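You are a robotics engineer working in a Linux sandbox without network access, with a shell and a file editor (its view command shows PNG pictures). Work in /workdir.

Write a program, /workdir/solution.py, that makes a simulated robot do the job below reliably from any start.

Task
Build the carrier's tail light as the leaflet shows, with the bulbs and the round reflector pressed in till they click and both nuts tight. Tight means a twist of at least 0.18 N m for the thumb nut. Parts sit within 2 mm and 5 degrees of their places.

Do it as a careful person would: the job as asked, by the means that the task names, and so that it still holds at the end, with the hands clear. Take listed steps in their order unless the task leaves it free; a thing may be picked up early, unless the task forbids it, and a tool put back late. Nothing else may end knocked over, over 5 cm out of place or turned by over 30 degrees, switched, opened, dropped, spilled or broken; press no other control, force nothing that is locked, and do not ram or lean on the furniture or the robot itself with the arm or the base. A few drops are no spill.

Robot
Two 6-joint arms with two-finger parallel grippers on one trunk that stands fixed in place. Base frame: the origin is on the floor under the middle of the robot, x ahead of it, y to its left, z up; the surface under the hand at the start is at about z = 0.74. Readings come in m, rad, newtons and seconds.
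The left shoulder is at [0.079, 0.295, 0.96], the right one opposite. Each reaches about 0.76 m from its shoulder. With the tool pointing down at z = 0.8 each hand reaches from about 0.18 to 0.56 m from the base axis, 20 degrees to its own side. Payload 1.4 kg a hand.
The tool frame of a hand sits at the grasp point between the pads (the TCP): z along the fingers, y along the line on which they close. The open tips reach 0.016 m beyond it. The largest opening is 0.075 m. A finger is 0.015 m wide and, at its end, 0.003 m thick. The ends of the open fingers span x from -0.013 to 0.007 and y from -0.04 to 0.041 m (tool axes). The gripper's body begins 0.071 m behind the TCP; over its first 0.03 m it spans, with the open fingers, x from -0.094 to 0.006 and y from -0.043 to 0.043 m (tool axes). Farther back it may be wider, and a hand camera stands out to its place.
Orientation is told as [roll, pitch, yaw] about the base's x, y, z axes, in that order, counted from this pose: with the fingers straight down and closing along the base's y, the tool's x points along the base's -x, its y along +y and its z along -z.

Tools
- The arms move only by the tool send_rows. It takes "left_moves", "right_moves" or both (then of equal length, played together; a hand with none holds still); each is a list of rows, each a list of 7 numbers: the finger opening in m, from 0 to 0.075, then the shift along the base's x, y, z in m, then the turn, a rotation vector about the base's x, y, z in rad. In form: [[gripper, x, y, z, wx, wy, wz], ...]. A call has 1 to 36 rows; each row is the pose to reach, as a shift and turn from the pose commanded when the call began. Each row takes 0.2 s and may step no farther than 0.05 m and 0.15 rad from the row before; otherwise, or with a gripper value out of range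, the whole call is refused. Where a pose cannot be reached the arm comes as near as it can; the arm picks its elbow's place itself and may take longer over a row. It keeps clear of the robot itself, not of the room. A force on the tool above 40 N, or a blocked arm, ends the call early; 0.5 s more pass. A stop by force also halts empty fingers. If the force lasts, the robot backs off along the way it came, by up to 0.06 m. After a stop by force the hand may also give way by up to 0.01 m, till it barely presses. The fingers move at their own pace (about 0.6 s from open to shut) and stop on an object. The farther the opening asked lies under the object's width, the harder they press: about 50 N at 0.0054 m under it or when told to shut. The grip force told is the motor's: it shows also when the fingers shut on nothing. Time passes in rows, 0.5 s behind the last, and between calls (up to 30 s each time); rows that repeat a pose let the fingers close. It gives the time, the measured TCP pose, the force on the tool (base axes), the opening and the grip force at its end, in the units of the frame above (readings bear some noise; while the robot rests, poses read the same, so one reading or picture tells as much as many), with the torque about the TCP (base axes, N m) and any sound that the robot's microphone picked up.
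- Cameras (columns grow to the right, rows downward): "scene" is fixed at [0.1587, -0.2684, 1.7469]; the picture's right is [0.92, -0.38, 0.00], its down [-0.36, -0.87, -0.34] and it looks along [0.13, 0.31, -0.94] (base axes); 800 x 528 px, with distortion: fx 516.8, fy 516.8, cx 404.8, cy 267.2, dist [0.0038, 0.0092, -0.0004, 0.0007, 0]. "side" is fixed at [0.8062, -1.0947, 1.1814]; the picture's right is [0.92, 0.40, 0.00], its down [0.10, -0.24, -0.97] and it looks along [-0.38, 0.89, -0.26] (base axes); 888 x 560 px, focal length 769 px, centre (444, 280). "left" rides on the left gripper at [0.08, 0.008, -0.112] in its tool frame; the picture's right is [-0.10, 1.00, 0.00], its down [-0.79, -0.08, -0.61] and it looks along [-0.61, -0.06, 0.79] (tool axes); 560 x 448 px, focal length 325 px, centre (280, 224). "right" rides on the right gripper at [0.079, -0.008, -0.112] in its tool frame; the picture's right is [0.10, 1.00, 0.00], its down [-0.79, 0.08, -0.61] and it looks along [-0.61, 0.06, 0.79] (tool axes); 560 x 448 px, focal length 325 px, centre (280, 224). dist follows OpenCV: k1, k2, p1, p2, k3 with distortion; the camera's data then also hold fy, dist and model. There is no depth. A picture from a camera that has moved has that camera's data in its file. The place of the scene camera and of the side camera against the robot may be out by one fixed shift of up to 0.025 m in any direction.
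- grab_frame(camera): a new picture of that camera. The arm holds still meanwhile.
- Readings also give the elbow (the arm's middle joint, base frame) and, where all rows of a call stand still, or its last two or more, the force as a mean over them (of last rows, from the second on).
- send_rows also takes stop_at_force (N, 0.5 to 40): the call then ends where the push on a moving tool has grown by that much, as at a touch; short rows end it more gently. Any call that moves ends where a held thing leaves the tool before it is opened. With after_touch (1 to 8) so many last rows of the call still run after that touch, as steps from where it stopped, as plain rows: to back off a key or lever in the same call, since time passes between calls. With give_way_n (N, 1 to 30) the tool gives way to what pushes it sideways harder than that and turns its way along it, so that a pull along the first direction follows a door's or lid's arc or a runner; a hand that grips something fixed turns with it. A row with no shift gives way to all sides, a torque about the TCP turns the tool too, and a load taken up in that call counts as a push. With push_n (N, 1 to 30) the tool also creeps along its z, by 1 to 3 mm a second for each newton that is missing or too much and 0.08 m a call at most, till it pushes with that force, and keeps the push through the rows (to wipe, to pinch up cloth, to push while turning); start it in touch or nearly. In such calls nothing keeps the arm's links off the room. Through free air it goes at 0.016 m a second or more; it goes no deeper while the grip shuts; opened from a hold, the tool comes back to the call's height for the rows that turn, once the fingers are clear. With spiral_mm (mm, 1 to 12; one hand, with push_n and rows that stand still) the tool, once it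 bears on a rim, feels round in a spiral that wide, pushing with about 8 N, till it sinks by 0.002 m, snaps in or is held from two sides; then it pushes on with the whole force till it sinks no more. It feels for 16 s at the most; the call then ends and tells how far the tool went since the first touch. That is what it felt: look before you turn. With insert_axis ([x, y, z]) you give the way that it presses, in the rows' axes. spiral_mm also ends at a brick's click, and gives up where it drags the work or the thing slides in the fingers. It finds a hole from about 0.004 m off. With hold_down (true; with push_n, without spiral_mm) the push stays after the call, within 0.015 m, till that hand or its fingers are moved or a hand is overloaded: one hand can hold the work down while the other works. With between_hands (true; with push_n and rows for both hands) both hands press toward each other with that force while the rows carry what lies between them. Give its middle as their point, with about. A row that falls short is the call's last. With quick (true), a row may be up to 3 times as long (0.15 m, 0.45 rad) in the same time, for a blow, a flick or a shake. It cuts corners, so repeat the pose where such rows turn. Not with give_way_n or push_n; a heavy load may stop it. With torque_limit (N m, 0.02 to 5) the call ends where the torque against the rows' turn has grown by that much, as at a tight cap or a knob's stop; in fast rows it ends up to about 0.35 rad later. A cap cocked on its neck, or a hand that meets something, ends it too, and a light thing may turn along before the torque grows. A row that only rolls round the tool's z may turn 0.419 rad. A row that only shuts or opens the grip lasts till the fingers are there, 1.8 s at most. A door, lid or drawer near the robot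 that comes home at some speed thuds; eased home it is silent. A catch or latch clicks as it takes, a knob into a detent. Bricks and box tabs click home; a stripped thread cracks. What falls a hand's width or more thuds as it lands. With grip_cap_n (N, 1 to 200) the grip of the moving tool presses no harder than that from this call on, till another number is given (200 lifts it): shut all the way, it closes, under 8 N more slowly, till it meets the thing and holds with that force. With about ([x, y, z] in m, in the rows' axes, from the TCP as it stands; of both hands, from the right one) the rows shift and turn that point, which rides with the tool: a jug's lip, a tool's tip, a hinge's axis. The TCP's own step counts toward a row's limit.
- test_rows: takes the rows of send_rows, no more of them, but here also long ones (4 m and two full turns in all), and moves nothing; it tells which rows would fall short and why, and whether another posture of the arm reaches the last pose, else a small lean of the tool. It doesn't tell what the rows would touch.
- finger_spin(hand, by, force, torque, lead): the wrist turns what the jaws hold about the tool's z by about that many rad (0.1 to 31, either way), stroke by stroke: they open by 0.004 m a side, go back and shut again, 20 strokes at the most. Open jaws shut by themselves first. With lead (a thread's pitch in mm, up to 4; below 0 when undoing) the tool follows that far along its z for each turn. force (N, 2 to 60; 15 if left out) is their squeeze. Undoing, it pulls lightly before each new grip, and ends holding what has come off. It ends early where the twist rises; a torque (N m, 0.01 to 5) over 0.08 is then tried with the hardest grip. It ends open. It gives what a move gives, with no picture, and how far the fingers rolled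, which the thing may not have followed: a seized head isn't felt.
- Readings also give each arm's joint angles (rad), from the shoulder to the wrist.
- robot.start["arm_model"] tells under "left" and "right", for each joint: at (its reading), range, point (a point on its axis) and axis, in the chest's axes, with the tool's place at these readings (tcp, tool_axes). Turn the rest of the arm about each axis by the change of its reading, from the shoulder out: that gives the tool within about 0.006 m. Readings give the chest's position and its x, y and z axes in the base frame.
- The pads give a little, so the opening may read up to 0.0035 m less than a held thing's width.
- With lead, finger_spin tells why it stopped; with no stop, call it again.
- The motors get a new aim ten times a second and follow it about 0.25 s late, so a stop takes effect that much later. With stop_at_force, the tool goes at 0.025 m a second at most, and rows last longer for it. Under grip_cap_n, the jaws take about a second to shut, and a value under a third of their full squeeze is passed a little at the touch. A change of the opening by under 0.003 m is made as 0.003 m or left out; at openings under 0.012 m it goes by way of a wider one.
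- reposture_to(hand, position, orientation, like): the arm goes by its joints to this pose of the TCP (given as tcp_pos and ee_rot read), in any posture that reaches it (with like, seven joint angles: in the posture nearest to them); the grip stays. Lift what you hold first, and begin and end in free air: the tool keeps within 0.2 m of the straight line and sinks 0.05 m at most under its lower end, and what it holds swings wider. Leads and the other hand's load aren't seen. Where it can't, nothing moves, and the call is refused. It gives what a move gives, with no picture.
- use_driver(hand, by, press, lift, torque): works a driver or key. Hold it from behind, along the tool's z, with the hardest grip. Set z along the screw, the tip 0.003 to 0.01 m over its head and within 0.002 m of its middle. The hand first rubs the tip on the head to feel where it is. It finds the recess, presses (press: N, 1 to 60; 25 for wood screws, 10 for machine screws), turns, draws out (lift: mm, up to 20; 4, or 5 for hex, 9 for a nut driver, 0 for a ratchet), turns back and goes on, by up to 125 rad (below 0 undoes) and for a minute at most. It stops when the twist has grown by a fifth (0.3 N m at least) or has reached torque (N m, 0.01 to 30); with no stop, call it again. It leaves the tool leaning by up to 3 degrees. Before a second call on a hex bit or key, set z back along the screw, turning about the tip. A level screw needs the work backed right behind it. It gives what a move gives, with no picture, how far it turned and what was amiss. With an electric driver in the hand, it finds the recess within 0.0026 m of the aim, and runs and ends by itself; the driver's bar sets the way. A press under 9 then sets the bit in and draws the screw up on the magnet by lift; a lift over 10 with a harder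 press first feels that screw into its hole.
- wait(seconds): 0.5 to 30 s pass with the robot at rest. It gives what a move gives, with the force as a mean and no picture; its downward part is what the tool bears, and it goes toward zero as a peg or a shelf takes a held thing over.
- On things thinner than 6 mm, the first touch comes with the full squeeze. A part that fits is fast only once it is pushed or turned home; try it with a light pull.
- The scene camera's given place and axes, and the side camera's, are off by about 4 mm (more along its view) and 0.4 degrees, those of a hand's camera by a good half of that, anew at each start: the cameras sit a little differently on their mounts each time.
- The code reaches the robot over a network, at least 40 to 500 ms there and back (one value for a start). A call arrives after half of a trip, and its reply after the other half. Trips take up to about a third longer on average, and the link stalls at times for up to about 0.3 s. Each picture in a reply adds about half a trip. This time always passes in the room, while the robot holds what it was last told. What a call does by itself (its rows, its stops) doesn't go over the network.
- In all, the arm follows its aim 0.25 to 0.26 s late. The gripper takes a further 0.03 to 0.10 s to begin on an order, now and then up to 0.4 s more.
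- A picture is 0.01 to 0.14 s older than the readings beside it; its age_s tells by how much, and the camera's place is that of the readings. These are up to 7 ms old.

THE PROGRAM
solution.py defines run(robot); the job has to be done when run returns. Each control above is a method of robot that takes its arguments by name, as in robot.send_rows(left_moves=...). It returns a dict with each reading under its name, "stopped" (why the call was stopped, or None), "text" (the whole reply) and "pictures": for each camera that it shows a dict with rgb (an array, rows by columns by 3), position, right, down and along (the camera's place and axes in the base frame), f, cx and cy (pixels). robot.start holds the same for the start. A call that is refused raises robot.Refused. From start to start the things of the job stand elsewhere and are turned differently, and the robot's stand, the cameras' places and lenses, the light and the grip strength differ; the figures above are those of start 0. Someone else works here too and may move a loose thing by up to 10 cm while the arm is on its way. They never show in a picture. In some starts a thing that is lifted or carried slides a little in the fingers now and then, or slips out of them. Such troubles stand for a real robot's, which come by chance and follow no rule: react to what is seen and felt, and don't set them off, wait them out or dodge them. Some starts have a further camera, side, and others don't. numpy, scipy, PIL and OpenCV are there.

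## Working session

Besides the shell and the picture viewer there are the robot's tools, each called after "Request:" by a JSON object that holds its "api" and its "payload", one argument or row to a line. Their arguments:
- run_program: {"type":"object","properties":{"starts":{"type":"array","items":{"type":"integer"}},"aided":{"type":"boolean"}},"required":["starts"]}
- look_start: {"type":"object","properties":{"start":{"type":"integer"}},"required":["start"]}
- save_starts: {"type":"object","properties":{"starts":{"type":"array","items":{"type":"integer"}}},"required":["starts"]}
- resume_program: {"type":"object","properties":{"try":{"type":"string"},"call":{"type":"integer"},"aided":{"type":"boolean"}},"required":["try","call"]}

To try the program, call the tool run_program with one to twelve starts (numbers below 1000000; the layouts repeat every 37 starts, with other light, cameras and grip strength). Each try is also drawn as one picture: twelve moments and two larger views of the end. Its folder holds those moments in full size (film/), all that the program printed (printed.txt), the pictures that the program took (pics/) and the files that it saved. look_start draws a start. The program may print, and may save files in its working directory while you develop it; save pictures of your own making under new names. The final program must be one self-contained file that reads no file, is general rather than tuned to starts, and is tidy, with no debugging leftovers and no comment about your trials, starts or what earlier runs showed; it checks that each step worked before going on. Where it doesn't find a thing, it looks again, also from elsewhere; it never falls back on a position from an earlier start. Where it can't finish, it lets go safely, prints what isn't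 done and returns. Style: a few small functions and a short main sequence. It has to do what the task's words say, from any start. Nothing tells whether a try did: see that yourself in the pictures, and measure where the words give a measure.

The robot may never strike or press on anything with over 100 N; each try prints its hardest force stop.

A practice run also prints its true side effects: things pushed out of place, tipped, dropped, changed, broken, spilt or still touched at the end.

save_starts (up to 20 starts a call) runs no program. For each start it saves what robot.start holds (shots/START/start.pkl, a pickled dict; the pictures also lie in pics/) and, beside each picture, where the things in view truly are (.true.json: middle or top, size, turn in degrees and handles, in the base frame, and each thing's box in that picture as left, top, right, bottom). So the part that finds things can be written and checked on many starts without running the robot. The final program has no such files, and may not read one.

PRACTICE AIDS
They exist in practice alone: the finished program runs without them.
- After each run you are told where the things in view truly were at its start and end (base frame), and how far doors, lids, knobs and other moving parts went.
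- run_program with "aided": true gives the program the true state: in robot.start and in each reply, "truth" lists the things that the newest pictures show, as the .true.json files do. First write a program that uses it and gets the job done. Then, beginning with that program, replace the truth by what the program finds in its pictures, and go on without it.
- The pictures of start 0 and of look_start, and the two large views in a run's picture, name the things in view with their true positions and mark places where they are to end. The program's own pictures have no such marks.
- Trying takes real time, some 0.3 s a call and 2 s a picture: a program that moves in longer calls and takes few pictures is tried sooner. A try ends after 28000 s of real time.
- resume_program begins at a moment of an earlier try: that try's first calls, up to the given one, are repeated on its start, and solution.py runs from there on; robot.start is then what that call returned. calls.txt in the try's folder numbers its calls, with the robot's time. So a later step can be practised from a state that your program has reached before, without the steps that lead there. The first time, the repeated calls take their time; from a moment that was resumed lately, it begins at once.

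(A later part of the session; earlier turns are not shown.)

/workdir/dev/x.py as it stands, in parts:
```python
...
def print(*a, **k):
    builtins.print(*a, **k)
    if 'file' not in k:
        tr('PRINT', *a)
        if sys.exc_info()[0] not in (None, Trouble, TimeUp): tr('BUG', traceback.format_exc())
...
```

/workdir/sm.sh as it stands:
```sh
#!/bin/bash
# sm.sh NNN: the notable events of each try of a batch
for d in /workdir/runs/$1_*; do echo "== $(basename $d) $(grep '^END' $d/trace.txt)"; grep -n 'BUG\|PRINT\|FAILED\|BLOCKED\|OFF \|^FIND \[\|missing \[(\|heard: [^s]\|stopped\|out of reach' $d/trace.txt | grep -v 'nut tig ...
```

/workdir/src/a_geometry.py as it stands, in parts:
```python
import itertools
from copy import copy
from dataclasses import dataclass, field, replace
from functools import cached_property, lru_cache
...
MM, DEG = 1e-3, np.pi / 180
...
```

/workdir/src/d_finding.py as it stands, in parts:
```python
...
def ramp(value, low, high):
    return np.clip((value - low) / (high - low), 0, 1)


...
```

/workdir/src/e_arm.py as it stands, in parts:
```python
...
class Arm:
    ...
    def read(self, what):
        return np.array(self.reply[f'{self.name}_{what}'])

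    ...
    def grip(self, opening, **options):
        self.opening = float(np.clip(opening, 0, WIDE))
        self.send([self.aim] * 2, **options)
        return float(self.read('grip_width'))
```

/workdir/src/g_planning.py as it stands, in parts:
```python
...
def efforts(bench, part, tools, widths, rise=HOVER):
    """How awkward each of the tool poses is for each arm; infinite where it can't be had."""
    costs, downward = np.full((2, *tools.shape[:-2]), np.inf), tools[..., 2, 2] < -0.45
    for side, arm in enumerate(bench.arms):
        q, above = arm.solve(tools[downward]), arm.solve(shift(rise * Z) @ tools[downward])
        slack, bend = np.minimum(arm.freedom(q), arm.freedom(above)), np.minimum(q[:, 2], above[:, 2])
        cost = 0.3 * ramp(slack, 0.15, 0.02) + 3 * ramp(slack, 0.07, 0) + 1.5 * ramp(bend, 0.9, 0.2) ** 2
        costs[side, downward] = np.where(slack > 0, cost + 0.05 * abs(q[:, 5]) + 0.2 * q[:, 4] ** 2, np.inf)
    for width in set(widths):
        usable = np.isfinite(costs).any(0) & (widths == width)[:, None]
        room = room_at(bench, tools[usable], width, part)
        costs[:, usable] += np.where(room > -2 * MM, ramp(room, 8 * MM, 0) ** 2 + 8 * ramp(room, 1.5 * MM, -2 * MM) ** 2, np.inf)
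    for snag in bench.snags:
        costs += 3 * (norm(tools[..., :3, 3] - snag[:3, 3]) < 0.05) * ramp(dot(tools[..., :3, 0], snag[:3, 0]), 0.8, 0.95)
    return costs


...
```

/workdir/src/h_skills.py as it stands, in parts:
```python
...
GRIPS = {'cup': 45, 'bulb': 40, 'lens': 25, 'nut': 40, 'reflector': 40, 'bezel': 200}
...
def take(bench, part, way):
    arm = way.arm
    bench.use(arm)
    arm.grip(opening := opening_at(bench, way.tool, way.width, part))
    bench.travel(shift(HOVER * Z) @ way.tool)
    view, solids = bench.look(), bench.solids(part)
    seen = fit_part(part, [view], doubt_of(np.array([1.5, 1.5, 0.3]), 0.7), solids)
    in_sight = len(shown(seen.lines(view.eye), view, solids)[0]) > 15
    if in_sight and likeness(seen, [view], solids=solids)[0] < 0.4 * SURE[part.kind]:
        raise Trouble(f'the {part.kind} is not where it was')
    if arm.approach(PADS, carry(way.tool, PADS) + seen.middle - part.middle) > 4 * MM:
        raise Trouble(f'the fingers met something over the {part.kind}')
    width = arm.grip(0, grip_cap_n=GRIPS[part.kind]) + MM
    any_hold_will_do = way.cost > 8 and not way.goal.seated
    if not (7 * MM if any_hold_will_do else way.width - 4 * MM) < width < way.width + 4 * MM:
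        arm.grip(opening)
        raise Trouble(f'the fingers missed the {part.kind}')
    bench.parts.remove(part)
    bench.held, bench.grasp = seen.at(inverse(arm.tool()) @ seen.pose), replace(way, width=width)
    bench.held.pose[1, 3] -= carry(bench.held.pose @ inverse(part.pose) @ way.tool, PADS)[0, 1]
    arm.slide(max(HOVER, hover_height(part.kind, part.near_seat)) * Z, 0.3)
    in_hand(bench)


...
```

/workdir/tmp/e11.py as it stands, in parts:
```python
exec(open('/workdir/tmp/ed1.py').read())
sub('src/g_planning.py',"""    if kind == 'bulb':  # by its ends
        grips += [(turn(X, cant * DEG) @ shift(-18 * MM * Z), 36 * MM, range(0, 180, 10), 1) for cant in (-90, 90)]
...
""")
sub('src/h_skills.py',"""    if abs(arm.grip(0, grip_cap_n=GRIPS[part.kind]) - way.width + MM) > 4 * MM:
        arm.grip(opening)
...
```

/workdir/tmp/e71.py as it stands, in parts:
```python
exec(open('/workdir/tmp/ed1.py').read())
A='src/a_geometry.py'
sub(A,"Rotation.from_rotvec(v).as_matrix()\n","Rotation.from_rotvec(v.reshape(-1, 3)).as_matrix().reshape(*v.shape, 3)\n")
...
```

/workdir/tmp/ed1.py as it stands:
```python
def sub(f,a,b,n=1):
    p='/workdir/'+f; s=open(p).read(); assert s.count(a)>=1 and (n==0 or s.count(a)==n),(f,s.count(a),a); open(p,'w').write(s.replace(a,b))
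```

```bash
cd /workdir && cat > tmp/e12.py <<'E'
exec(open('/workdir/tmp/ed1.py').read())
sub('src/a_geometry.py',"from copy import copy\n","from contextlib import suppress\nfrom copy import copy\n")
sub('src/h_skills.py',"""    width = arm.grip(0, grip_cap_n=GRIPS[part.kind]) + MM
    any_hold_will_do = way.cost > 8 and not way.goal.seated
""","""    with suppress(Trouble):  # the part may shift as the fingers shut; their width tells how it went
        arm.grip(0, grip_cap_n=GRIPS[part.kind])
    width, any_hold_will_do = arm.read('grip_width') + MM, way.cost > 8 and not way.goal.seated
""")
sub('src/g_planning.py',"""        costs[:, usable] += np.where(room > -2 * MM, ramp(room, 8 * MM, 0) ** 2 + 8 * ramp(room, 1.5 * MM, -2 * MM) ** 2, np.inf)
""","""        cramped = ramp(room, 8 * MM, 0) ** 2 + 8 * ramp(room, 1.5 * MM, -2 * MM) ** 2 + 8 * ramp(room, -2 * MM, -7 * MM)
        costs[:, usable] += np.where(room > -(2 + 1.5 * min(part.mishaps, 3)) * MM, cramped, np.inf)
""")
E
./py tmp/e12.py; ./py build.py dev/log.py dev/x.py; ./snap.sh ctx10_b036; timeout 300 ./py tmp/r1.py 032_start17
```

```text
032_start17 54s 147MB  |cup 0:l 0(0.1) 0:l 0(0.1) 0:l 5(0.3) 0:l -30(1.2) 70:l -35(1.4) |bul 89:r -65(4.6)>10 0:l 0(1.1) 85:r 45(4.0)>0 0:r 0(1.0) 88:r 55(4.9)>10 0:r 0(1.0) 91:r -100(6.4)>90 89:r -55(3.7)>0 0:r 0(1.1) 90:rw36 -90(6.9)>90 89:r -55(3.7)>0 0:l 0(1.1) |len 0:l -5(0.1) 0:r 0(0.1) 0:r 0(0.1) 0:r 0(0.1) 22:r -5(0.1) |bez 0:r 0(0.8) |nut 0:r 0(0.2)[r27] 0:r 0(0.8)[l22] |ref 0:r 5(0.4)
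```

Request:
{"api": "run_program", "payload": {
  "starts": [6,26,33,9,13,19,36,31,32,35],
  "aided": true
}}

```text
start 6: the program ran to its end; ended at 3236 s after 2166 calls; force stops 0; side effects: none; picture: runs/036_start6/film.png
truly, at the start (base frame, m): reflector cup middle [0.582, 0.264, 0.76], turned 112.0 degrees; orange lens middle [0.396, 0.199, 0.773], turned 164.0 degrees; reflector cup middle [0.729, 0.334, 0.751], turned 12.0 degrees; red lens middle [0.354, 0.06, 0.773], turned -69.0 degrees; reflector cup middle [0.483, 0.242, 0.76], turned 171.0 degrees; red lens middle [0.355, -0.259, 0.773], turned -25.0 degrees; reflector cup middle [0.395, 0.129, 0.76], turned -83.0 degrees; white lens middle [0.388, -0.114, 0.773], turned -97.0 degrees; reflector cup middle [0.505, 0.305, 0.76], turned 3.0 degrees; red lens middle [0.364, 0.292, 0.773], turned -180.0 degrees; lens bezel middle [0.62, 0.02, 0.763], turned -90.0 degrees; push-fit bulb middle [0.692, -0.288, 0.749], turned -110.0 degrees; push-fit bulb middle [0.55, -0.248, 0.767], turned -90.0 degrees; push-fit bulb middle [0.634, -0.261, 0.758], turned 37.0 degrees; push-fit bulb middle [0.342, -0.017, 0.758], turned -91.0 degrees; push-fit bulb middle [0.414, -0.026, 0.758], turned 2.0 degrees
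truly, at the end (base frame, m): reflector cup middle [0.524, -0.036, 0.78], turned 72.0 degrees; orange lens middle [0.523, 0.132, 0.787], turned -90.0 degrees; reflector cup middle [0.523, -0.092, 0.78], turned -79.0 degrees; red lens middle [0.523, 0.076, 0.787], turned 14.0 degrees; reflector cup middle [0.523, 0.076, 0.78], turned -179.0 degrees; red lens middle [0.523, -0.092, 0.787], turned -122.0 degrees; reflector cup middle [0.524, 0.132, 0.78], turned 36.0 degrees; white lens middle [0.523, -0.036, 0.787], turned -92.0 degrees; reflector cup middle [0.523, 0.02, 0.78], turned -7.0 degrees; red lens middle [0.523, 0.02, 0.787], turned 119.0 degrees; lens bezel middle [0.523, 0.019, 0.77], turned -90.0 degrees; push-fit bulb middle [0.523, -0.036, 0.787], turned -140.0 degrees; push-fit bulb middle [0.523, -0.092, 0.787], turned 158.0 degrees; push-fit bulb middle [0.523, 0.02, 0.787], turned -133.0 degrees; push-fit bulb middle [0.523, 0.076, 0.787], turned -47.0 degrees; thumb nut middle [0.524, 0.188, 0.784], turned -5.0 degrees
trying again: the bulb sits wrong in the hand
trying again: the bulb did not click
nut tightened with 0.40 N m
trying again: the fingers met something over the nut
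nut tightened with 0.39 N m
the tail light is built

start 26: the program ran to its end; ended at 3299 s after 2398 calls; force stops 0; side effects: none; picture: runs/036_start26/film.png
truly, at the start (base frame, m): reflector cup middle [0.648, 0.368, 0.76], turned 44.0 degrees; orange lens middle [0.379, 0.252, 0.773], turned -90.0 degrees; reflector cup middle [0.648, 0.304, 0.76], turned 11.0 degrees; red lens middle [0.357, 0.109, 0.773], turned -35.0 degrees; reflector cup middle [0.331, 0.412, 0.755], turned 132.0 degrees; red lens middle [0.379, -0.112, 0.773], turned -90.0 degrees; reflector cup middle [0.541, 0.304, 0.76], turned -90.0 degrees; white lens middle [0.379, -0.028, 0.773], turned -90.0 degrees; reflector cup middle [0.384, 0.185, 0.76], turned -99.0 degrees; red lens middle [0.496, 0.414, 0.77], turned -32.0 degrees; lens bezel middle [0.62, 0.07, 0.763], turned -90.0 degrees; push-fit bulb middle [0.707, -0.179, 0.749], turned 1.0 degrees; push-fit bulb middle [0.55, -0.198, 0.767], turned -90.0 degrees; push-fit bulb middle [0.672, -0.203, 0.749], turned -95.0 degrees; push-fit bulb middle [0.462, -0.223, 0.758], turned 93.0 degrees; push-fit bulb middle [0.309, -0.172, 0.749], turned -145.0 degrees
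truly, at the end (base frame, m): reflector cup middle [0.524, 0.069, 0.78], turned 15.0 degrees; orange lens middle [0.524, 0.181, 0.787], turned -14.0 degrees; reflector cup middle [0.523, 0.014, 0.78], turned -13.0 degrees; red lens middle [0.523, 0.125, 0.787], turned -132.0 degrees; reflector cup middle [0.523, -0.042, 0.78], turned -7.0 degrees; red lens middle [0.522, -0.042, 0.787], turned -159.0 degrees; reflector cup middle [0.524, 0.125, 0.78], turned -117.0 degrees; white lens middle [0.522, 0.014, 0.787], turned 147.0 degrees; reflector cup middle [0.524, 0.182, 0.78], turned 161.0 degrees; red lens middle [0.523, 0.069, 0.787], turned 141.0 degrees; lens bezel middle [0.522, 0.069, 0.77], turned 90.0 degrees; push-fit bulb middle [0.523, 0.014, 0.787], turned -163.0 degrees; push-fit bulb middle [0.523, -0.042, 0.787], turned -59.0 degrees; push-fit bulb middle [0.523, 0.07, 0.787], turned 93.0 degrees; push-fit bulb middle [0.523, 0.126, 0.787], turned -26.0 degrees; push-fit bulb middle [0.523, 0.182, 0.787], turned 46.0 degrees
trying again: the bulb did not click
trying again: the bulb does not go into its seat
trying again: the bulb did not click
trying again: the bulb did not click
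trying again: the fingers met something over the lens
nut tightened with 0.38 N m
trying again: the nut is not tight yet
nut tightened with 0.37 N m
the tail light is built

start 33: the program ran to its end; ended at 3074 s after 1724 calls; force stops 0; side effects: none; picture: runs/036_start33/film.png
truly, at the start (base frame, m): reflector cup middle [0.659, 0.197, 0.751], turned -169.0 degrees; orange lens middle [0.298, 0.186, 0.773], turned 118.0 degrees; reflector cup middle [0.563, 0.204, 0.76], turned -90.0 degrees; red lens middle [0.329, 0.068, 0.773], turned -90.0 degrees; reflector cup middle [0.408, 0.21, 0.76], turned -141.0 degrees; red lens middle [0.297, -0.167, 0.773], turned -162.0 degrees; reflector cup middle [0.491, 0.204, 0.76], turned -90.0 degrees; white lens middle [0.303, -0.048, 0.773], turned -108.0 degrees; reflector cup middle [0.323, 0.311, 0.756], turned 129.0 degrees; red lens middle [0.452, 0.296, 0.773], turned 178.0 degrees; lens bezel middle [0.57, -0.03, 0.763], turned -90.0 degrees; push-fit bulb middle [0.608, -0.339, 0.758], turned 148.0 degrees; push-fit bulb middle [0.5, -0.298, 0.767], turned -90.0 degrees; push-fit bulb middle [0.5, -0.34, 0.767], turned -90.0 degrees; push-fit bulb middle [0.284, -0.267, 0.758], turned 5.0 degrees; push-fit bulb middle [0.329, -0.316, 0.759], turned -29.0 degrees
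truly, at the end (base frame, m): reflector cup middle [0.474, -0.085, 0.78], turned 149.0 degrees; orange lens middle [0.474, 0.082, 0.787], turned -167.0 degrees; reflector cup middle [0.474, -0.03, 0.78], turned -121.0 degrees; red lens middle [0.474, 0.026, 0.787], turned 32.0 degrees; reflector cup middle [0.474, 0.083, 0.78], turned 136.0 degrees; red lens middle [0.474, -0.142, 0.787], turned -115.0 degrees; reflector cup middle [0.474, 0.026, 0.78], turned -92.0 degrees; white lens middle [0.474, -0.086, 0.787], turned -52.0 degrees; reflector cup middle [0.474, -0.141, 0.78], turned 1.0 degrees; red lens middle [0.474, -0.03, 0.787], turned 117.0 degrees; lens bezel middle [0.474, -0.031, 0.77], turned -90.0 degrees; push-fit bulb middle [0.474, 0.026, 0.787], turned -8.0 degrees; push-fit bulb middle [0.474, -0.142, 0.787], turned -60.0 degrees; push-fit bulb middle [0.474, -0.086, 0.787], turned -30.0 degrees; push-fit bulb middle [0.474, 0.082, 0.787], turned -6.0 degrees; push-fit bulb middle [0.474, -0.03, 0.787], turned 86.0 degrees
nut tightened with 0.36 N m
nut tightened with 0.34 N m
the tail light is built

start 9: the program ran to its end; ended at 2514 s after 1796 calls; force stops 0; side effects: none; picture: runs/036_start9/film.png
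truly, at the start (base frame, m): reflector cup middle [0.625, 0.222, 0.751], turned -44.0 degrees; orange lens middle [0.279, 0.102, 0.773], turned -90.0 degrees; reflector cup middle [0.458, 0.24, 0.76], turned -100.0 degrees; red lens middle [0.276, -0.062, 0.773], turned -138.0 degrees; reflector cup middle [0.389, 0.264, 0.755], turned 72.0 degrees; red lens middle [0.279, -0.262, 0.773], turned -90.0 degrees; reflector cup middle [0.441, 0.154, 0.76], turned -90.0 degrees; white lens middle [0.258, 0.025, 0.773], turned 165.0 degrees; reflector cup middle [0.367, 0.176, 0.76], turned 139.0 degrees; red lens middle [0.275, 0.237, 0.773], turned 96.0 degrees; lens bezel middle [0.52, -0.08, 0.763], turned -90.0 degrees; push-fit bulb middle [0.494, -0.381, 0.758], turned -99.0 degrees; push-fit bulb middle [0.577, -0.318, 0.749], turned -124.0 degrees; push-fit bulb middle [0.45, -0.39, 0.767], turned -90.0 degrees; push-fit bulb middle [0.203, -0.247, 0.749], turned -170.0 degrees; push-fit bulb middle [0.348, -0.362, 0.758], turned -123.0 degrees
truly, at the end (base frame, m): reflector cup middle [0.423, -0.135, 0.78], turned -85.0 degrees; orange lens middle [0.423, 0.032, 0.787], turned -20.0 degrees; reflector cup middle [0.423, -0.08, 0.78], turned -150.0 degrees; red lens middle [0.423, -0.08, 0.787], turned -92.0 degrees; reflector cup middle [0.423, -0.192, 0.78], turned -59.0 degrees; red lens middle [0.423, -0.192, 0.787], turned -89.0 degrees; reflector cup middle [0.424, -0.024, 0.78], turned -1.0 degrees; white lens middle [0.423, -0.136, 0.787], turned -160.0 degrees; reflector cup middle [0.424, 0.032, 0.78], turned -152.0 degrees; red lens middle [0.423, -0.024, 0.787], turned 75.0 degrees; lens bezel middle [0.423, -0.081, 0.77], turned -90.0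 degrees; push-fit bulb middle [0.423, -0.136, 0.787], turned -116.0 degrees; push-fit bulb middle [0.423, -0.08, 0.787], turned -80.0 degrees; push-fit bulb middle [0.423, -0.192, 0.787], turned -88.0 degrees; push-fit bulb middle [0.423, -0.024, 0.787], turned -96.0 degrees; push-fit bulb middle [0.423, 0.032, 0.787], turned -68.0 degrees
trying again: the bulb did not click
trying again: the bulb did not click
trying again: a pose was out of reach
nut tightened with 0.38 N m
nut tightened with 0.31 N m
the tail light is built

start 13: the program ran to its end; ended at 2760 s after 2062 calls; force stops 0; side effects: none; picture: runs/036_start13/film.png
truly, at the start (base frame, m): reflector cup middle [0.707, 0.385, 0.751], turned 141.0 degrees; orange lens middle [0.305, 0.265, 0.773], turned 0.0 degrees; reflector cup middle [0.585, 0.316, 0.76], turned 0.0 degrees; red lens middle [0.302, -0.11, 0.773], turned 19.0 degrees; reflector cup middle [0.393, 0.305, 0.76], turned -152.0 degrees; red lens middle [0.311, -0.242, 0.773], turned 161.0 degrees; reflector cup middle [0.355, 0.134, 0.76], turned -47.0 degrees; white lens middle [0.33, 0.053, 0.773], turned -34.0 degrees; reflector cup middle [0.329, 0.418, 0.757], turned 1.0 degrees; red lens middle [0.329, 0.336, 0.773], turned -90.0 degrees; lens bezel middle [0.57, 0.07, 0.763], turned -90.0 degrees; push-fit bulb middle [0.659, -0.197, 0.749], turned -142.0 degrees; push-fit bulb middle [0.546, -0.135, 0.759], turned 85.0 degrees; push-fit bulb middle [0.565, -0.179, 0.759], turned 92.0 degrees; push-fit bulb middle [0.377, -0.155, 0.759], turned 88.0 degrees; push-fit bulb middle [0.298, -0.044, 0.759], turned -45.0 degrees
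truly, at the end (base frame, m): reflector cup middle [0.472, -0.042, 0.78], turned 87.0 degrees; orange lens middle [0.474, 0.182, 0.787], turned -12.0 degrees; reflector cup middle [0.473, 0.07, 0.78], turned -30.0 degrees; red lens middle [0.473, -0.042, 0.787], turned 128.0 degrees; reflector cup middle [0.473, 0.126, 0.78], turned 138.0 degrees; red lens middle [0.473, 0.07, 0.787], turned 178.0 degrees; reflector cup middle [0.474, 0.182, 0.78], turned -38.0 degrees; white lens middle [0.473, 0.014, 0.787], turned 95.0 degrees; red lens middle [0.473, 0.126, 0.787], turned 172.0 degrees; lens bezel middle [0.473, 0.07, 0.77], turned -90.0 degrees; push-fit bulb middle [0.473, 0.014, 0.787], turned 158.0 degrees; push-fit bulb middle [0.473, -0.042, 0.787], turned 15.0 degrees; push-fit bulb middle [0.473, 0.07, 0.787], turned -147.0 degrees; push-fit bulb middle [0.473, 0.182, 0.787], turned -19.0 degrees; thumb nut middle [0.474, 0.238, 0.784], turned -170.0 degrees; thumb nut middle [0.472, -0.098, 0.784], turned 37.0 degrees
trying again: the cup is not where it was
trying again: the bulb did not click
trying again: the bulb did not click
trying again: the bulb did not click
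trying again: the bulb did not click
trying again: the bulb does not go into its seat
nut tightened with 0.49 N m
nut tightened with 0.46 N m
the tail light is built

start 19: the program ran to its end; ended at 2761 s after 2014 calls; force stops 0; side effects: none; picture: runs/036_start19/film.png
truly, at the start (base frame, m): reflector cup middle [0.691, 0.24, 0.751], turned 82.0 degrees; orange lens middle [0.43, 0.198, 0.773], turned -6.0 degrees; reflector cup middle [0.539, 0.261, 0.76], turned -87.0 degrees; red lens middle [0.298, 0.004, 0.773], turned -31.0 degrees; reflector cup middle [0.477, 0.294, 0.76], turned -177.0 degrees; red lens middle [0.31, -0.226, 0.773], turned 167.0 degrees; reflector cup middle [0.491, 0.204, 0.76], turned -90.0 degrees; white lens middle [0.313, 0.095, 0.773], turned -149.0 degrees; reflector cup middle [0.352, 0.322, 0.757], turned 173.0 degrees; red lens middle [0.344, 0.182, 0.773], turned -141.0 degrees; lens bezel middle [0.57, -0.03, 0.763], turned -90.0 degrees; push-fit bulb middle [0.634, -0.138, 0.75], turned 52.0 degrees; push-fit bulb middle [0.563, -0.25, 0.759], turned 84.0 degrees; push-fit bulb middle [0.5, -0.34, 0.767], turned -90.0 degrees; push-fit bulb middle [0.338, -0.307, 0.759], turned 101.0 degrees; push-fit bulb middle [0.361, -0.079, 0.759], turned 8.0 degrees
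truly, at the end (base frame, m): reflector cup middle [0.474, -0.142, 0.78], turned -30.0 degrees; orange lens middle [0.474, 0.082, 0.787], turned -40.0 degrees; reflector cup middle [0.473, -0.03, 0.78], turned -128.0 degrees; red lens middle [0.473, -0.03, 0.787], turned -161.0 degrees; reflector cup middle [0.473, 0.026, 0.78], turned 132.0 degrees; red lens middle [0.473, -0.142, 0.787], turned 119.0 degrees; reflector cup middle [0.474, 0.082, 0.78], turned -109.0 degrees; white lens middle [0.473, -0.086, 0.787], turned 180.0 degrees; reflector cup middle [0.474, -0.086, 0.78], turned 15.0 degrees; red lens middle [0.473, 0.026, 0.787], turned 180.0 degrees; lens bezel middle [0.473, -0.03, 0.77], turned -90.0 degrees; push-fit bulb middle [0.473, 0.082, 0.787], turned 45.0 degrees; push-fit bulb middle [0.473, -0.03, 0.787], turned 86.0 degrees; push-fit bulb middle [0.473, -0.142, 0.787], turned -71.0 degrees; push-fit bulb middle [0.473, 0.026, 0.787], turned -127.0 degrees; push-fit bulb middle [0.473, -0.086, 0.787], turned -142.0 degrees
trying again: the bulb met something on its way down
trying again: the fingers met something over the nut
nut tightened with 0.37 N m
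nut tightened with 0.39 N m
the tail light is built

start 36: the program ran to its end; ended at 2428 s after 1764 calls; force stops 0; side effects: none; picture: runs/036_start36/film.png
truly, at the start (base frame, m): reflector cup middle [0.572, 0.301, 0.756], turned 72.0 degrees; orange lens middle [0.279, 0.202, 0.773], turned -90.0 degrees; reflector cup middle [0.506, 0.293, 0.76], turned 68.0 degrees; red lens middle [0.24, 0.109, 0.773], turned 90.0 degrees; reflector cup middle [0.441, 0.322, 0.76], turned -90.0 degrees; red lens middle [0.258, -0.168, 0.773], turned 165.0 degrees; reflector cup middle [0.353, 0.248, 0.76], turned -159.0 degrees; white lens middle [0.279, -0.078, 0.773], turned -90.0 degrees; reflector cup middle [0.312, 0.336, 0.76], turned -5.0 degrees; red lens middle [0.253, 0.021, 0.773], turned -126.0 degrees; lens bezel middle [0.52, 0.02, 0.763], turned -90.0 degrees; push-fit bulb middle [0.58, -0.19, 0.749], turned -74.0 degrees; push-fit bulb middle [0.479, -0.21, 0.759], turned -10.0 degrees; push-fit bulb middle [0.503, -0.251, 0.758], turned 108.0 degrees; push-fit bulb middle [0.251, -0.249, 0.758], turned 74.0 degrees; push-fit bulb middle [0.365, -0.25, 0.758], turned -37.0 degrees
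truly, at the end (base frame, m): reflector cup middle [0.423, -0.092, 0.78], turned 23.0 degrees; orange lens middle [0.424, 0.132, 0.787], turned -160.0 degrees; reflector cup middle [0.423, -0.036, 0.78], turned 48.0 degrees; red lens middle [0.423, -0.092, 0.787], turned 53.0 degrees; reflector cup middle [0.423, 0.02, 0.78], turned -79.0 degrees; red lens middle [0.423, 0.02, 0.787], turned -165.0 degrees; reflector cup middle [0.423, 0.076, 0.78], turned -178.0 degrees; white lens middle [0.423, -0.036, 0.787], turned -11.0 degrees; reflector cup middle [0.424, 0.132, 0.78], turned -34.0 degrees; red lens middle [0.424, 0.076, 0.787], turned -107.0 degrees; lens bezel middle [0.424, 0.019, 0.77], turned -90.0 degrees; push-fit bulb middle [0.423, 0.02, 0.787], turned 8.0 degrees; push-fit bulb middle [0.423, -0.036, 0.787], turned -106.0 degrees; push-fit bulb middle [0.423, -0.092, 0.787], turned -87.0 degrees; push-fit bulb middle [0.423, 0.076, 0.787], turned -97.0 degrees; push-fit bulb middle [0.423, 0.132, 0.787], turned -113.0 degrees
trying again: the bulb sits wrong in the hand
nut tightened with 0.38 N m
nut tightened with 0.38 N m
the tail light is built

start 31: the program ran to its end; ended at 2617 s after 1793 calls; force stops 0; side effects: none; picture: runs/036_start31/film.png
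truly, at the start (base frame, m): reflector cup middle [0.596, 0.202, 0.76], turned -135.0 degrees; orange lens middle [0.329, 0.152, 0.773], turned -90.0 degrees; reflector cup middle [0.711, 0.231, 0.751], turned -15.0 degrees; red lens middle [0.299, 0.073, 0.773], turned 14.0 degrees; reflector cup middle [0.389, 0.264, 0.76], turned 74.0 degrees; red lens middle [0.303, -0.328, 0.773], turned -178.0 degrees; reflector cup middle [0.467, 0.255, 0.76], turned -158.0 degrees; white lens middle [0.306, -0.018, 0.773], turned 46.0 degrees; reflector cup middle [0.402, 0.202, 0.76], turned -166.0 degrees; red lens middle [0.296, 0.225, 0.773], turned -98.0 degrees; lens bezel middle [0.57, -0.03, 0.763], turned -90.0 degrees; push-fit bulb middle [0.608, -0.316, 0.758], turned 71.0 degrees; push-fit bulb middle [0.56, -0.303, 0.758], turned 150.0 degrees; push-fit bulb middle [0.5, -0.34, 0.767], turned -90.0 degrees; push-fit bulb middle [0.472, -0.305, 0.758], turned 72.0 degrees; push-fit bulb middle [0.38, -0.266, 0.758], turned 40.0 degrees
truly, at the end (base frame, m): reflector cup middle [0.473, -0.086, 0.78], turned -166.0 degrees; orange lens middle [0.474, 0.082, 0.787], turned 18.0 degrees; reflector cup middle [0.473, -0.142, 0.78], turned -55.0 degrees; red lens middle [0.474, -0.03, 0.787], turned -15.0 degrees; reflector cup middle [0.474, 0.082, 0.78], turned 156.0 degrees; red lens middle [0.473, -0.142, 0.787], turned 154.0 degrees; reflector cup middle [0.474, -0.03, 0.78], turned -135.0 degrees; white lens middle [0.473, -0.086, 0.787], turned 116.0 degrees; reflector cup middle [0.474, 0.026, 0.78], turned -77.0 degrees; red lens middle [0.474, 0.026, 0.787], turned -7.0 degrees; lens bezel middle [0.474, -0.03, 0.77], turned -90.0 degrees; push-fit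 bulb middle [0.474, 0.026, 0.787], turned 155.0 degrees; push-fit bulb middle [0.474, 0.082, 0.787], turned -62.0 degrees; push-fit bulb middle [0.474, -0.142, 0.787], turned -48.0 degrees; push-fit bulb middle [0.474, -0.03, 0.787], turned -3.0 degrees; push-fit bulb middle [0.474, -0.086, 0.787], turned -166.0 degrees
trying again: the bulb did not click
trying again: the bulb met something on its way down
trying again: stopped in row 18 (right hand): the held thing left the tool; the commanded pose is now the measured one
trying again: stopped in row 1 (right hand): the held thing left the tool; the commanded pose is now the measured one
nut tightened with 0.40 N m
nut tightened with 0.38 N m
the tail light is built

start 32: the program ran to its end; ended at 2331 s after 1611 calls; force stops 0; side effects: none; picture: runs/036_start32/film.png
truly, at the start (base frame, m): reflector cup middle [0.583, 0.315, 0.751], turned -148.0 degrees; orange lens middle [0.229, 0.202, 0.773], turned -90.0 degrees; reflector cup middle [0.463, 0.254, 0.76], turned -90.0 degrees; red lens middle [0.2, 0.113, 0.773], turned -121.0 degrees; reflector cup middle [0.391, 0.322, 0.76], turned -90.0 degrees; red lens middle [0.229, -0.162, 0.773], turned -90.0 degrees; reflector cup middle [0.391, 0.254, 0.76], turned -90.0 degrees; white lens middle [0.229, -0.078, 0.773], turned -90.0 degrees; reflector cup middle [0.303, 0.289, 0.76], turned 21.0 degrees; red lens middle [0.206, 0.027, 0.773], turned 40.0 degrees; lens bezel middle [0.47, 0.02, 0.763], turned -90.0 degrees; push-fit bulb middle [0.4, -0.206, 0.767], turned -90.0 degrees; push-fit bulb middle [0.4, -0.248, 0.767], turned -90.0 degrees; push-fit bulb middle [0.556, -0.246, 0.749], turned 114.0 degrees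; push-fit bulb middle [0.301, -0.22, 0.758], turned -11.0 degrees; push-fit bulb middle [0.231, -0.301, 0.758], turned 145.0 degrees
truly, at the end (base frame, m): orange lens middle [0.374, 0.132, 0.787], turned -88.0 degrees; reflector cup middle [0.373, -0.036, 0.78], turned -81.0 degrees; red lens middle [0.373, 0.076, 0.787], turned -175.0 degrees; reflector cup middle [0.373, 0.02, 0.78], turned -142.0 degrees; red lens middle [0.373, -0.092, 0.787], turned -84.0 degrees; reflector cup middle [0.373, 0.076, 0.78], turned -108.0 degrees; white lens middle [0.373, -0.036, 0.787], turned -60.0 degrees; reflector cup middle [0.374, 0.132, 0.78], turned -10.0 degrees; red lens middle [0.373, 0.02, 0.787], turned -45.0 degrees; lens bezel middle [0.373, 0.019, 0.77], turned -90.0 degrees; push-fit bulb middle [0.373, -0.092, 0.787], turned -72.0 degrees; push-fit bulb middle [0.373, -0.036, 0.787], turned -50.0 degrees; push-fit bulb middle [0.373, 0.076, 0.787], turned -106.0 degrees; push-fit bulb middle [0.373, 0.02, 0.787], turned -24.0 degrees; push-fit bulb middle [0.373, 0.132, 0.787], turned -85.0 degrees; thumb nut middle [0.373, 0.188, 0.784], turned -66.0 degrees
nut tightened with 0.41 N m
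nut tightened with 0.45 N m
the tail light is built

start 35: the program ran to its end; ended at 2252 s after 1695 calls; force stops 0; side effects: none; picture: runs/036_start35/film.png
truly, at the start (base frame, m): reflector cup middle [0.488, 0.437, 0.76], turned -163.0 degrees; orange lens middle [0.202, 0.258, 0.773], turned -83.0 degrees; reflector cup middle [0.566, 0.374, 0.751], turned -107.0 degrees; red lens middle [0.217, 0.181, 0.773], turned -76.0 degrees; reflector cup middle [0.194, 0.459, 0.756], turned 138.0 degrees; red lens middle [0.229, -0.078, 0.773], turned -178.0 degrees; reflector cup middle [0.391, 0.354, 0.76], turned -90.0 degrees; white lens middle [0.214, 0.082, 0.773], turned 57.0 degrees; reflector cup middle [0.359, 0.444, 0.76], turned -42.0 degrees; red lens middle [0.211, 0.381, 0.773], turned 167.0 degrees; lens bezel middle [0.47, 0.12, 0.763], turned -90.0 degrees; push-fit bulb middle [0.4, -0.106, 0.767], turned -90.0 degrees; push-fit bulb middle [0.531, -0.172, 0.749], turned -81.0 degrees; push-fit bulb middle [0.4, -0.19, 0.767], turned -90.0 degrees; push-fit bulb middle [0.361, -0.234, 0.75], turned 120.0 degrees; push-fit bulb middle [0.273, -0.203, 0.758], turned 62.0 degrees
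truly, at the end (base frame, m): reflector cup middle [0.373, 0.12, 0.78], turned -163.0 degrees; orange lens middle [0.373, 0.232, 0.787], turned -112.0 degrees; reflector cup middle [0.373, 0.064, 0.78], turned -157.0 degrees; red lens middle [0.373, 0.176, 0.787], turned -146.0 degrees; reflector cup middle [0.373, 0.007, 0.78], turned 130.0 degrees; red lens middle [0.373, 0.12, 0.787], turned -171.0 degrees; reflector cup middle [0.374, 0.232, 0.78], turned -110.0 degrees; white lens middle [0.373, 0.064, 0.787], turned 6.0 degrees; red lens middle [0.372, 0.008, 0.787], turned 54.0 degrees; lens bezel middle [0.373, 0.121, 0.77], turned -90.0 degrees; push-fit bulb middle [0.373, 0.008, 0.787], turned -52.0 degrees; push-fit bulb middle [0.373, 0.176, 0.787], turned -76.0 degrees; push-fit bulb middle [0.373, 0.12, 0.787], turned -30.0 degrees; push-fit bulb middle [0.373, 0.232, 0.787], turned 135.0 degrees; push-fit bulb middle [0.373, 0.064, 0.787], turned 115.0 degrees; thumb nut middle [0.373, -0.048, 0.784], turned 107.0 degrees
trying again: the fingers met something over the bulb
trying again: the lens is not where it was
nut tightened with 0.43 N m
nut tightened with 0.42 N m
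the tail light is built
```

```bash
cd /workdir
ls runs/036_start6 runs/036_start6/film; ./sm.sh 036 150 12; for d in runs/036_*; do echo $d snaps $(grep -c "heard:.*snap" $d/trace.txt); done
```

```text
runs/036_start6:
calls.txt
ck
film
film.png
lags.txt
pics
printed.txt
solution.py
trace.txt
views

runs/036_start6/film:
00_0s.png
01_93s.png
02_153s.png
03_290s.png
04_560s.png
05_853s.png
06_1051s.png
07_1438s.png
08_1973s.png
09_2556s.png
10_2834s.png
11_3236s.png
== 036_start13 END calls 2062 cpu 185 real 2955 MB 357
90:   in hand cup[0.1 0.3 27.4] ax(-2.3 0.3) moved [0.0 0.2 0.0] belief 0.33 OFF 2.8 mid [-1.0 112.7 807.7] tilt 0 ['cup[1.0 112.0 806.0] t3 z[0.794, 
206:PRINT trying again: the cup is not where it was
218:   EXAMINE FAILED cup chrome [118.1 257.9 765.8] tilt 71 belief 0.17 moved 15.0 ['cup[94.0 270.0 760.0] t0 z[0.749, 0.771]']
219:FIND [112.2 245.7 759.4]
941:PRINT trying again: the bulb did not click
977:PRINT trying again: the bulb did not click
1007:PRINT trying again: the bulb did not click
1042:PRINT trying again: the bulb did not click
1344:PRINT trying again: the bulb does not go into its seat
1347:   in hand bulb[0.5 -0.7 42.0] ax(-7.4 0.9) moved [-1.3 0.1 3.5] belief 0.34 OFF 6.7 mid [-4.4 -103.8 815.6] tilt 8 ['bulb[-5.0 -100.0 821.0] t4 
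1350:   in hand bulb[0.5 -0.5 41.6] ax(-7.9 1.0) moved [-0.1 0.3 -0.3] belief 0.39 OFF 3.6 mid [-105.2 -103.7 779.3] tilt 5 ['bulb[-107.0 -102.0 782.0
1442:   in hand bulb[0.7 -0.0 39.1] ax(-5.7 -0.2) moved [-0.0 -0.2 -0.1] belief 0.45 OFF 2.7 mid [-0.8 -55.6 803.0] tilt 1 ['bulb[1.0 -55.0 805.0] t2 
== 036_start19 END calls 2014 cpu 179 real 2866 MB 357
659:   touched down from [-0.5 0.1 11.5] miss [-0.5 -0.2 12.2] BLOCKED
660:PRINT trying again: the bulb met something on its way down
664:   in hand bulb[-28.3 -0.2 25.0] ax(67.0 -0.2) moved [0.1 -0.0 -0.2] belief 0.50 OFF 3.3 mid [-161.6 -289.9 805.1] tilt 5 ['bulb[-162.0 -289.0 802
667:   in hand bulb[-28.5 -0.2 24.6] ax(67.7 -0.3) moved [-0.2 0.0 -0.2] belief 0.23 OFF 3.0 mid [-91.6 -168.6 770.4] tilt 91 ['bulb[-89.0 -168.0 769.
1027:   in hand bulb[20.0 -0.2 28.6] ax(-52.8 0.3) moved [0.2 0.0 -0.0] belief 0.54 OFF 3.3 mid [-129.7 297.0 780.3] tilt 0 ['bulb[-132.0 299.0 779.0]
1732:PRINT trying again: the fingers met something over the nut
2424:PRINT the tail light is built
== 036_start26 END calls 2398 cpu 174 real 3941 MB 385
200:   in hand cup[12.2 -0.5 26.9] ax(-30.7 1.6) moved [0.9 -0.1 1.6] belief 0.13 OFF 6.2 mid [123.4 296.4 782.0] tilt 2 ['cup[125.0 297.0 788.0] t0 z
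203:   in hand cup[12.3 -0.6 26.9] ax(-31.4 1.5) moved [0.0 -0.1 0.0] belief 0.05 OFF 6.3 mid [-2.7 -2.3 795.9] tilt 1 ['cup[-1.0 -3.0 802.0] t1 z[0.7
212:   in hand cup[12.2 -0.6 26.9] ax(-31.3 1.5) moved [-0.1 0.1 -0.0] belief 0.10 OFF 5.6 mid [1.0 0.5 795.6] tilt 1 ['cup[2.0 0.0 801.0] t2 z[0.79, 
470:PRINT trying again: the bulb did not click
1059:PRINT trying again: the bulb does not go into its seat
1194:   EXAMINE FAILED bulb white [-240.7 -100.4 747.4] tilt 91 belief 0.03 moved 10.7 []
1200:   EXAMINE FAILED bulb white [264.4 89.2 749.3] tilt 92 belief 0.30 moved 15.3 []
1206:   EXAMINE FAILED bulb white [187.1 -155.8 750.1] tilt 87 belief 0.21 moved 10.3 []
1248:   EXAMINE FAILED bulb white [-184.5 -7.4 759.7] tilt 72 belief 0.24 moved 3.6 []
1253:   EXAMINE FAILED bulb white [25.8 -310.3 767.2] tilt 1 belief 0.15 moved 1.4 []
1259:   EXAMINE FAILED bulb white [257.4 90.1 755.9] tilt 90 belief 0.22 moved 3.4 []
1265:   EXAMINE FAILED bulb white [28.2 -225.3 765.8] tilt 0 belief 0.15 moved 0.8 []
== 036_start31 END calls 1793 cpu 169 real 2800 MB 382
57:   EXAMINE FAILED bulb white [86.8 -273.9 757.7] tilt 88 belief 0.24 moved 1.8 ['bulb[87.0 -243.0 759.0] t90 z[0.748, 0.77]']
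67:   EXAMINE FAILED bulb white [-241.9 67.1 746.2] tilt 89 belief 0.04 moved 14.2 []
73:   EXAMINE FAILED bulb white [243.5 87.7 753.0] tilt 92 belief 0.33 moved 9.1 []
78:   EXAMINE FAILED bulb white [-226.3 129.4 748.2] tilt 89 belief 0.15 moved 16.0 []
399:   EXAMINE FAILED bulb white [-58.7 0.7 774.4] tilt 1 belief 0.21 moved 1.8 []
400:FIND [-58.4 -0.9 773.6]
465:   EXAMINE FAILED bulb white [143.8 -291.5 752.2] tilt 78 belief 0.11 moved 12.7 ['bulb[164.0 -286.0 750.0] t90 z[0.737, 0.762]']
466:FIND [134.7 -286.6 759.4]
681:PRINT trying again: the bulb did not click
758:   touched down from [-0.3 0.4 9.6] miss [0.4 0.4 10.6] BLOCKED
759:PRINT trying again: the bulb met something on its way down
925:   in hand bulb[22.0 0.7 31.0] ax(-55.2 -0.4) moved [-1.4 0.5 3.4] belief 0.49 OFF 3.7 mid [-98.3 -181.1 786.3] tilt 90 ['bulb[-98.0 -181.0 790.0]
== 036_start32 END calls 1611 cpu 144 real 2573 MB 359
754:   EXAMINE FAILED reflector red [-121.9 -261.9 758.5] tilt 24 belief 0.01 moved 11.1 []
755:FIND [-131.8 -267.0 758.3]
896:   in hand bulb[27.2 0.3 13.3] ax(-88.6 -0.6) moved [0.6 0.0 0.5] belief 0.45 OFF 2.9 mid [183.8 -264.9 783.4] tilt 88 ['bulb[185.0 -266.0 781.0] 
1964:PRINT the tail light is built
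== 036_start33 END calls 1724 cpu 146 real 3055 MB 358
614:   in hand bulb[-22.0 -0.0 26.6] ax(52.7 0.1) moved [0.1 -0.0 -0.1] belief 0.33 OFF 3.0 mid [-139.3 298.9 779.8] tilt 2 ['bulb[-139.0 298.0 777.0]
749:   in hand bulb[19.4 -0.2 31.6] ax(-52.8 0.7) moved [0.0 0.0 0.0] belief 0.09 OFF 4.1 mid [-114.5 -80.0 780.2] tilt 1 ['bulb[-118.0 -82.0 781.0] t
908:   EXAMINE FAILED bulb white [-146.2 313.5 758.7] tilt 89 belief 0.03 moved 17.3 []
909:FIND [-139.3 300.8 768.2]
2082:PRINT the tail light is built
== 036_start35 END calls 1695 cpu 155 real 2448 MB 364
427:PRINT trying again: the fingers met something over the bulb
1259:PRINT trying again: the lens is not where it was
1268:   EXAMINE FAILED lens white [-158.8 -35.6 774.7] tilt 1 belief 0.33 moved 2.7 ['lens[-159.0 -38.0 773.0] t0 z[0.749, 0.797]']
1269:FIND [-158.8 -37.9 773.3]
2078:PRINT the tail light is built
== 036_start36 END calls 1764 cpu 187 real 2629 MB 365
449:PRINT trying again: the bulb sits wrong in the hand
937:   EXAMINE FAILED bulb white [-83.7 -67.2 758.0] tilt 90 belief 0.03 moved 10.7 []
938:FIND [-81.3 -71.2 767.6]
2176:PRINT the tail light is built
== 036_start6 END calls 2166 cpu 189 real 3443 MB 349
112:   EXAMINE FAILED lens orange [-117.0 191.0 773.9] tilt 92 belief 0.01 moved 15.6 []
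113:FIND [-126.9 179.0 772.5]
905:PRINT trying again: the bulb sits wrong in the hand
911:   in hand bulb[-7.1 -0.6 35.9] ax(13.4 0.9) moved [0.0 -0.1 -0.2] belief 0.43 OFF 3.9 mid [-161.9 -50.4 781.8] tilt 4 ['bulb[-163.0 -50.0 778.0] 
1083:   in hand bulb[5.6 -17.6 14.7] ax(-0.3 89.7) moved [1.4 0.4 1.6] belief 0.22 OFF 5.6 mid [168.5 -308.6 770.4] tilt 89 ['bulb[168.0 -308.0 776.0]
1086:   in hand bulb[5.6 -17.4 14.6] ax(-0.6 89.4) moved [-0.1 0.3 -0.1] belief 0.21 OFF 4.6 mid [-163.1 -49.3 767.1] tilt 90 ['bulb[-162.0 -47.0 771.
1234:PRINT trying again: the bulb did not click
1645:   in hand bezel[15.3 -27.6 19.9] ax(-48.1 -1.6) moved [5.6 0.0 5.6] belief 0.31 OFF 7.7 mid [94.4 2.4 778.4] tilt 3 ['bezel[96.0 2.0 786.0] t3 z
1648:   in hand bezel[15.1 -27.6 19.9] ax(-47.4 -1.3) moved [-0.1 0.0 -0.1] belief 0.21 OFF 9.3 mid [-149.7 93.1 759.1] tilt 1 ['bezel[-147.0 94.0 768
2042:PRINT trying again: the fingers met something over the nut
2589:PRINT the tail light is built
== 036_start9 END calls 1796 cpu 194 real 2765 MB 365
58:   EXAMINE FAILED bulb white [-181.6 -1.6 760.4] tilt 76 belief 0.23 moved 13.7 []
511:   in hand bulb[22.9 -0.0 23.0] ax(-63.7 0.0) moved [-0.0 -0.0 0.0] belief 0.00 OFF 3.2 mid [-70.0 227.5 780.2] tilt 6 ['bulb[-72.0 230.0 780.0] t
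781:   in hand bulb[-18.8 0.4 29.5] ax(52.4 -1.0) moved [0.2 -0.1 0.1] belief 0.50 OFF 3.8 mid [151.5 -235.6 777.6] tilt 89 ['bulb[154.0 -238.0 776.0]
784:   in hand bulb[-18.8 0.4 29.4] ax(53.0 -0.9) moved [0.1 -0.0 0.0] belief 0.46 OFF 3.8 mid [-81.8 -205.8 776.8] tilt 6 ['bulb[-82.0 -205.0 773.0] 
790:   touched down from [-0.2 0.1 3.7] miss [-0.1 1.2 3.0] BLOCKED
867:PRINT trying again: the bulb did not click
901:PRINT trying again: the bulb did not click
945: #752 972s send_r r n10 [-6.5 -28.3 -0.6]  tcp[187.7 -265.7 823.2] F[ 1.9  0.6 -0.1] T-0.05 w74.2/0 right hand out of reach, approached as far as 
946:PRINT trying again: a pose was out of reach
2212:PRINT the tail light is built
runs/036_start13 snaps 6
runs/036_start19 snaps 6
runs/036_start26 snaps 6
runs/036_start31 snaps 6
runs/036_start32 snaps 6
runs/036_start33 snaps 6
runs/036_start35 snaps 6
runs/036_start36 snaps 6
runs/036_start6 snaps 6
runs/036_start9 snaps 6
```

```bash
cd /workdir && ./py -c "
import cv2,glob
print(cv2.imread('runs/036_start6/film.png').shape, cv2.imread('runs/036_start6/film/11_3236s.png').shape)"; ls runs/036_start6/pics | tail -4; ls tmp/*.py | tr '\n' ' '
```

```text
(1000, 1280, 3) (400, 640, 3)
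980_right.json
980_right.png
998_right.json
998_right.png
tmp/b1.py tmp/b2.py tmp/c1.py tmp/c2.py tmp/conv.py tmp/e10.py tmp/e11.py tmp/e12.py tmp/e71.py tmp/e72.py tmp/ed1.py tmp/ed10.py tmp/ed8.py tmp/ed9.py tmp/ex.py tmp/ex2.py tmp/fr.py tmp/fr2.py tmp/g1.py tmp/g2.py tmp/g3.py tmp/g4.py tmp/h1.py tmp/h2.py tmp/k1.py tmp/k2.py tmp/k3.py tmp/l1.py tmp/l2.py tmp/l3.py tmp/l4.py tmp/l5.py tmp/m0.py tmp/m1.py tmp/m2.py tmp/m3.py tmp/m4.py tmp/mem.py tmp/n1.py tmp/n2.py tmp/n3.py tmp/n4.py tmp/o.py tmp/p1.py tmp/p2.py tmp/p3.py tmp/p4.py tmp/p5.py tmp/pr.py tmp/prof.py tmp/q1.py tmp/q2.py tmp/q3.py tmp/q4.py tmp/q5.py tmp/q6.py tmp/q7.py tmp/q8.py tmp/q9.py tmp/r1.py tmp/r2.py tmp/r3.py tmp/r4.py tmp/r5.py tmp/replay.py tmp/rp.py tmp/rp2.py tmp/s1.py tmp/s2.py tmp/s3.py tmp/u1.py tmp/u2.py tmp/u3.py tmp/u4.py tmp/u5.py 
```

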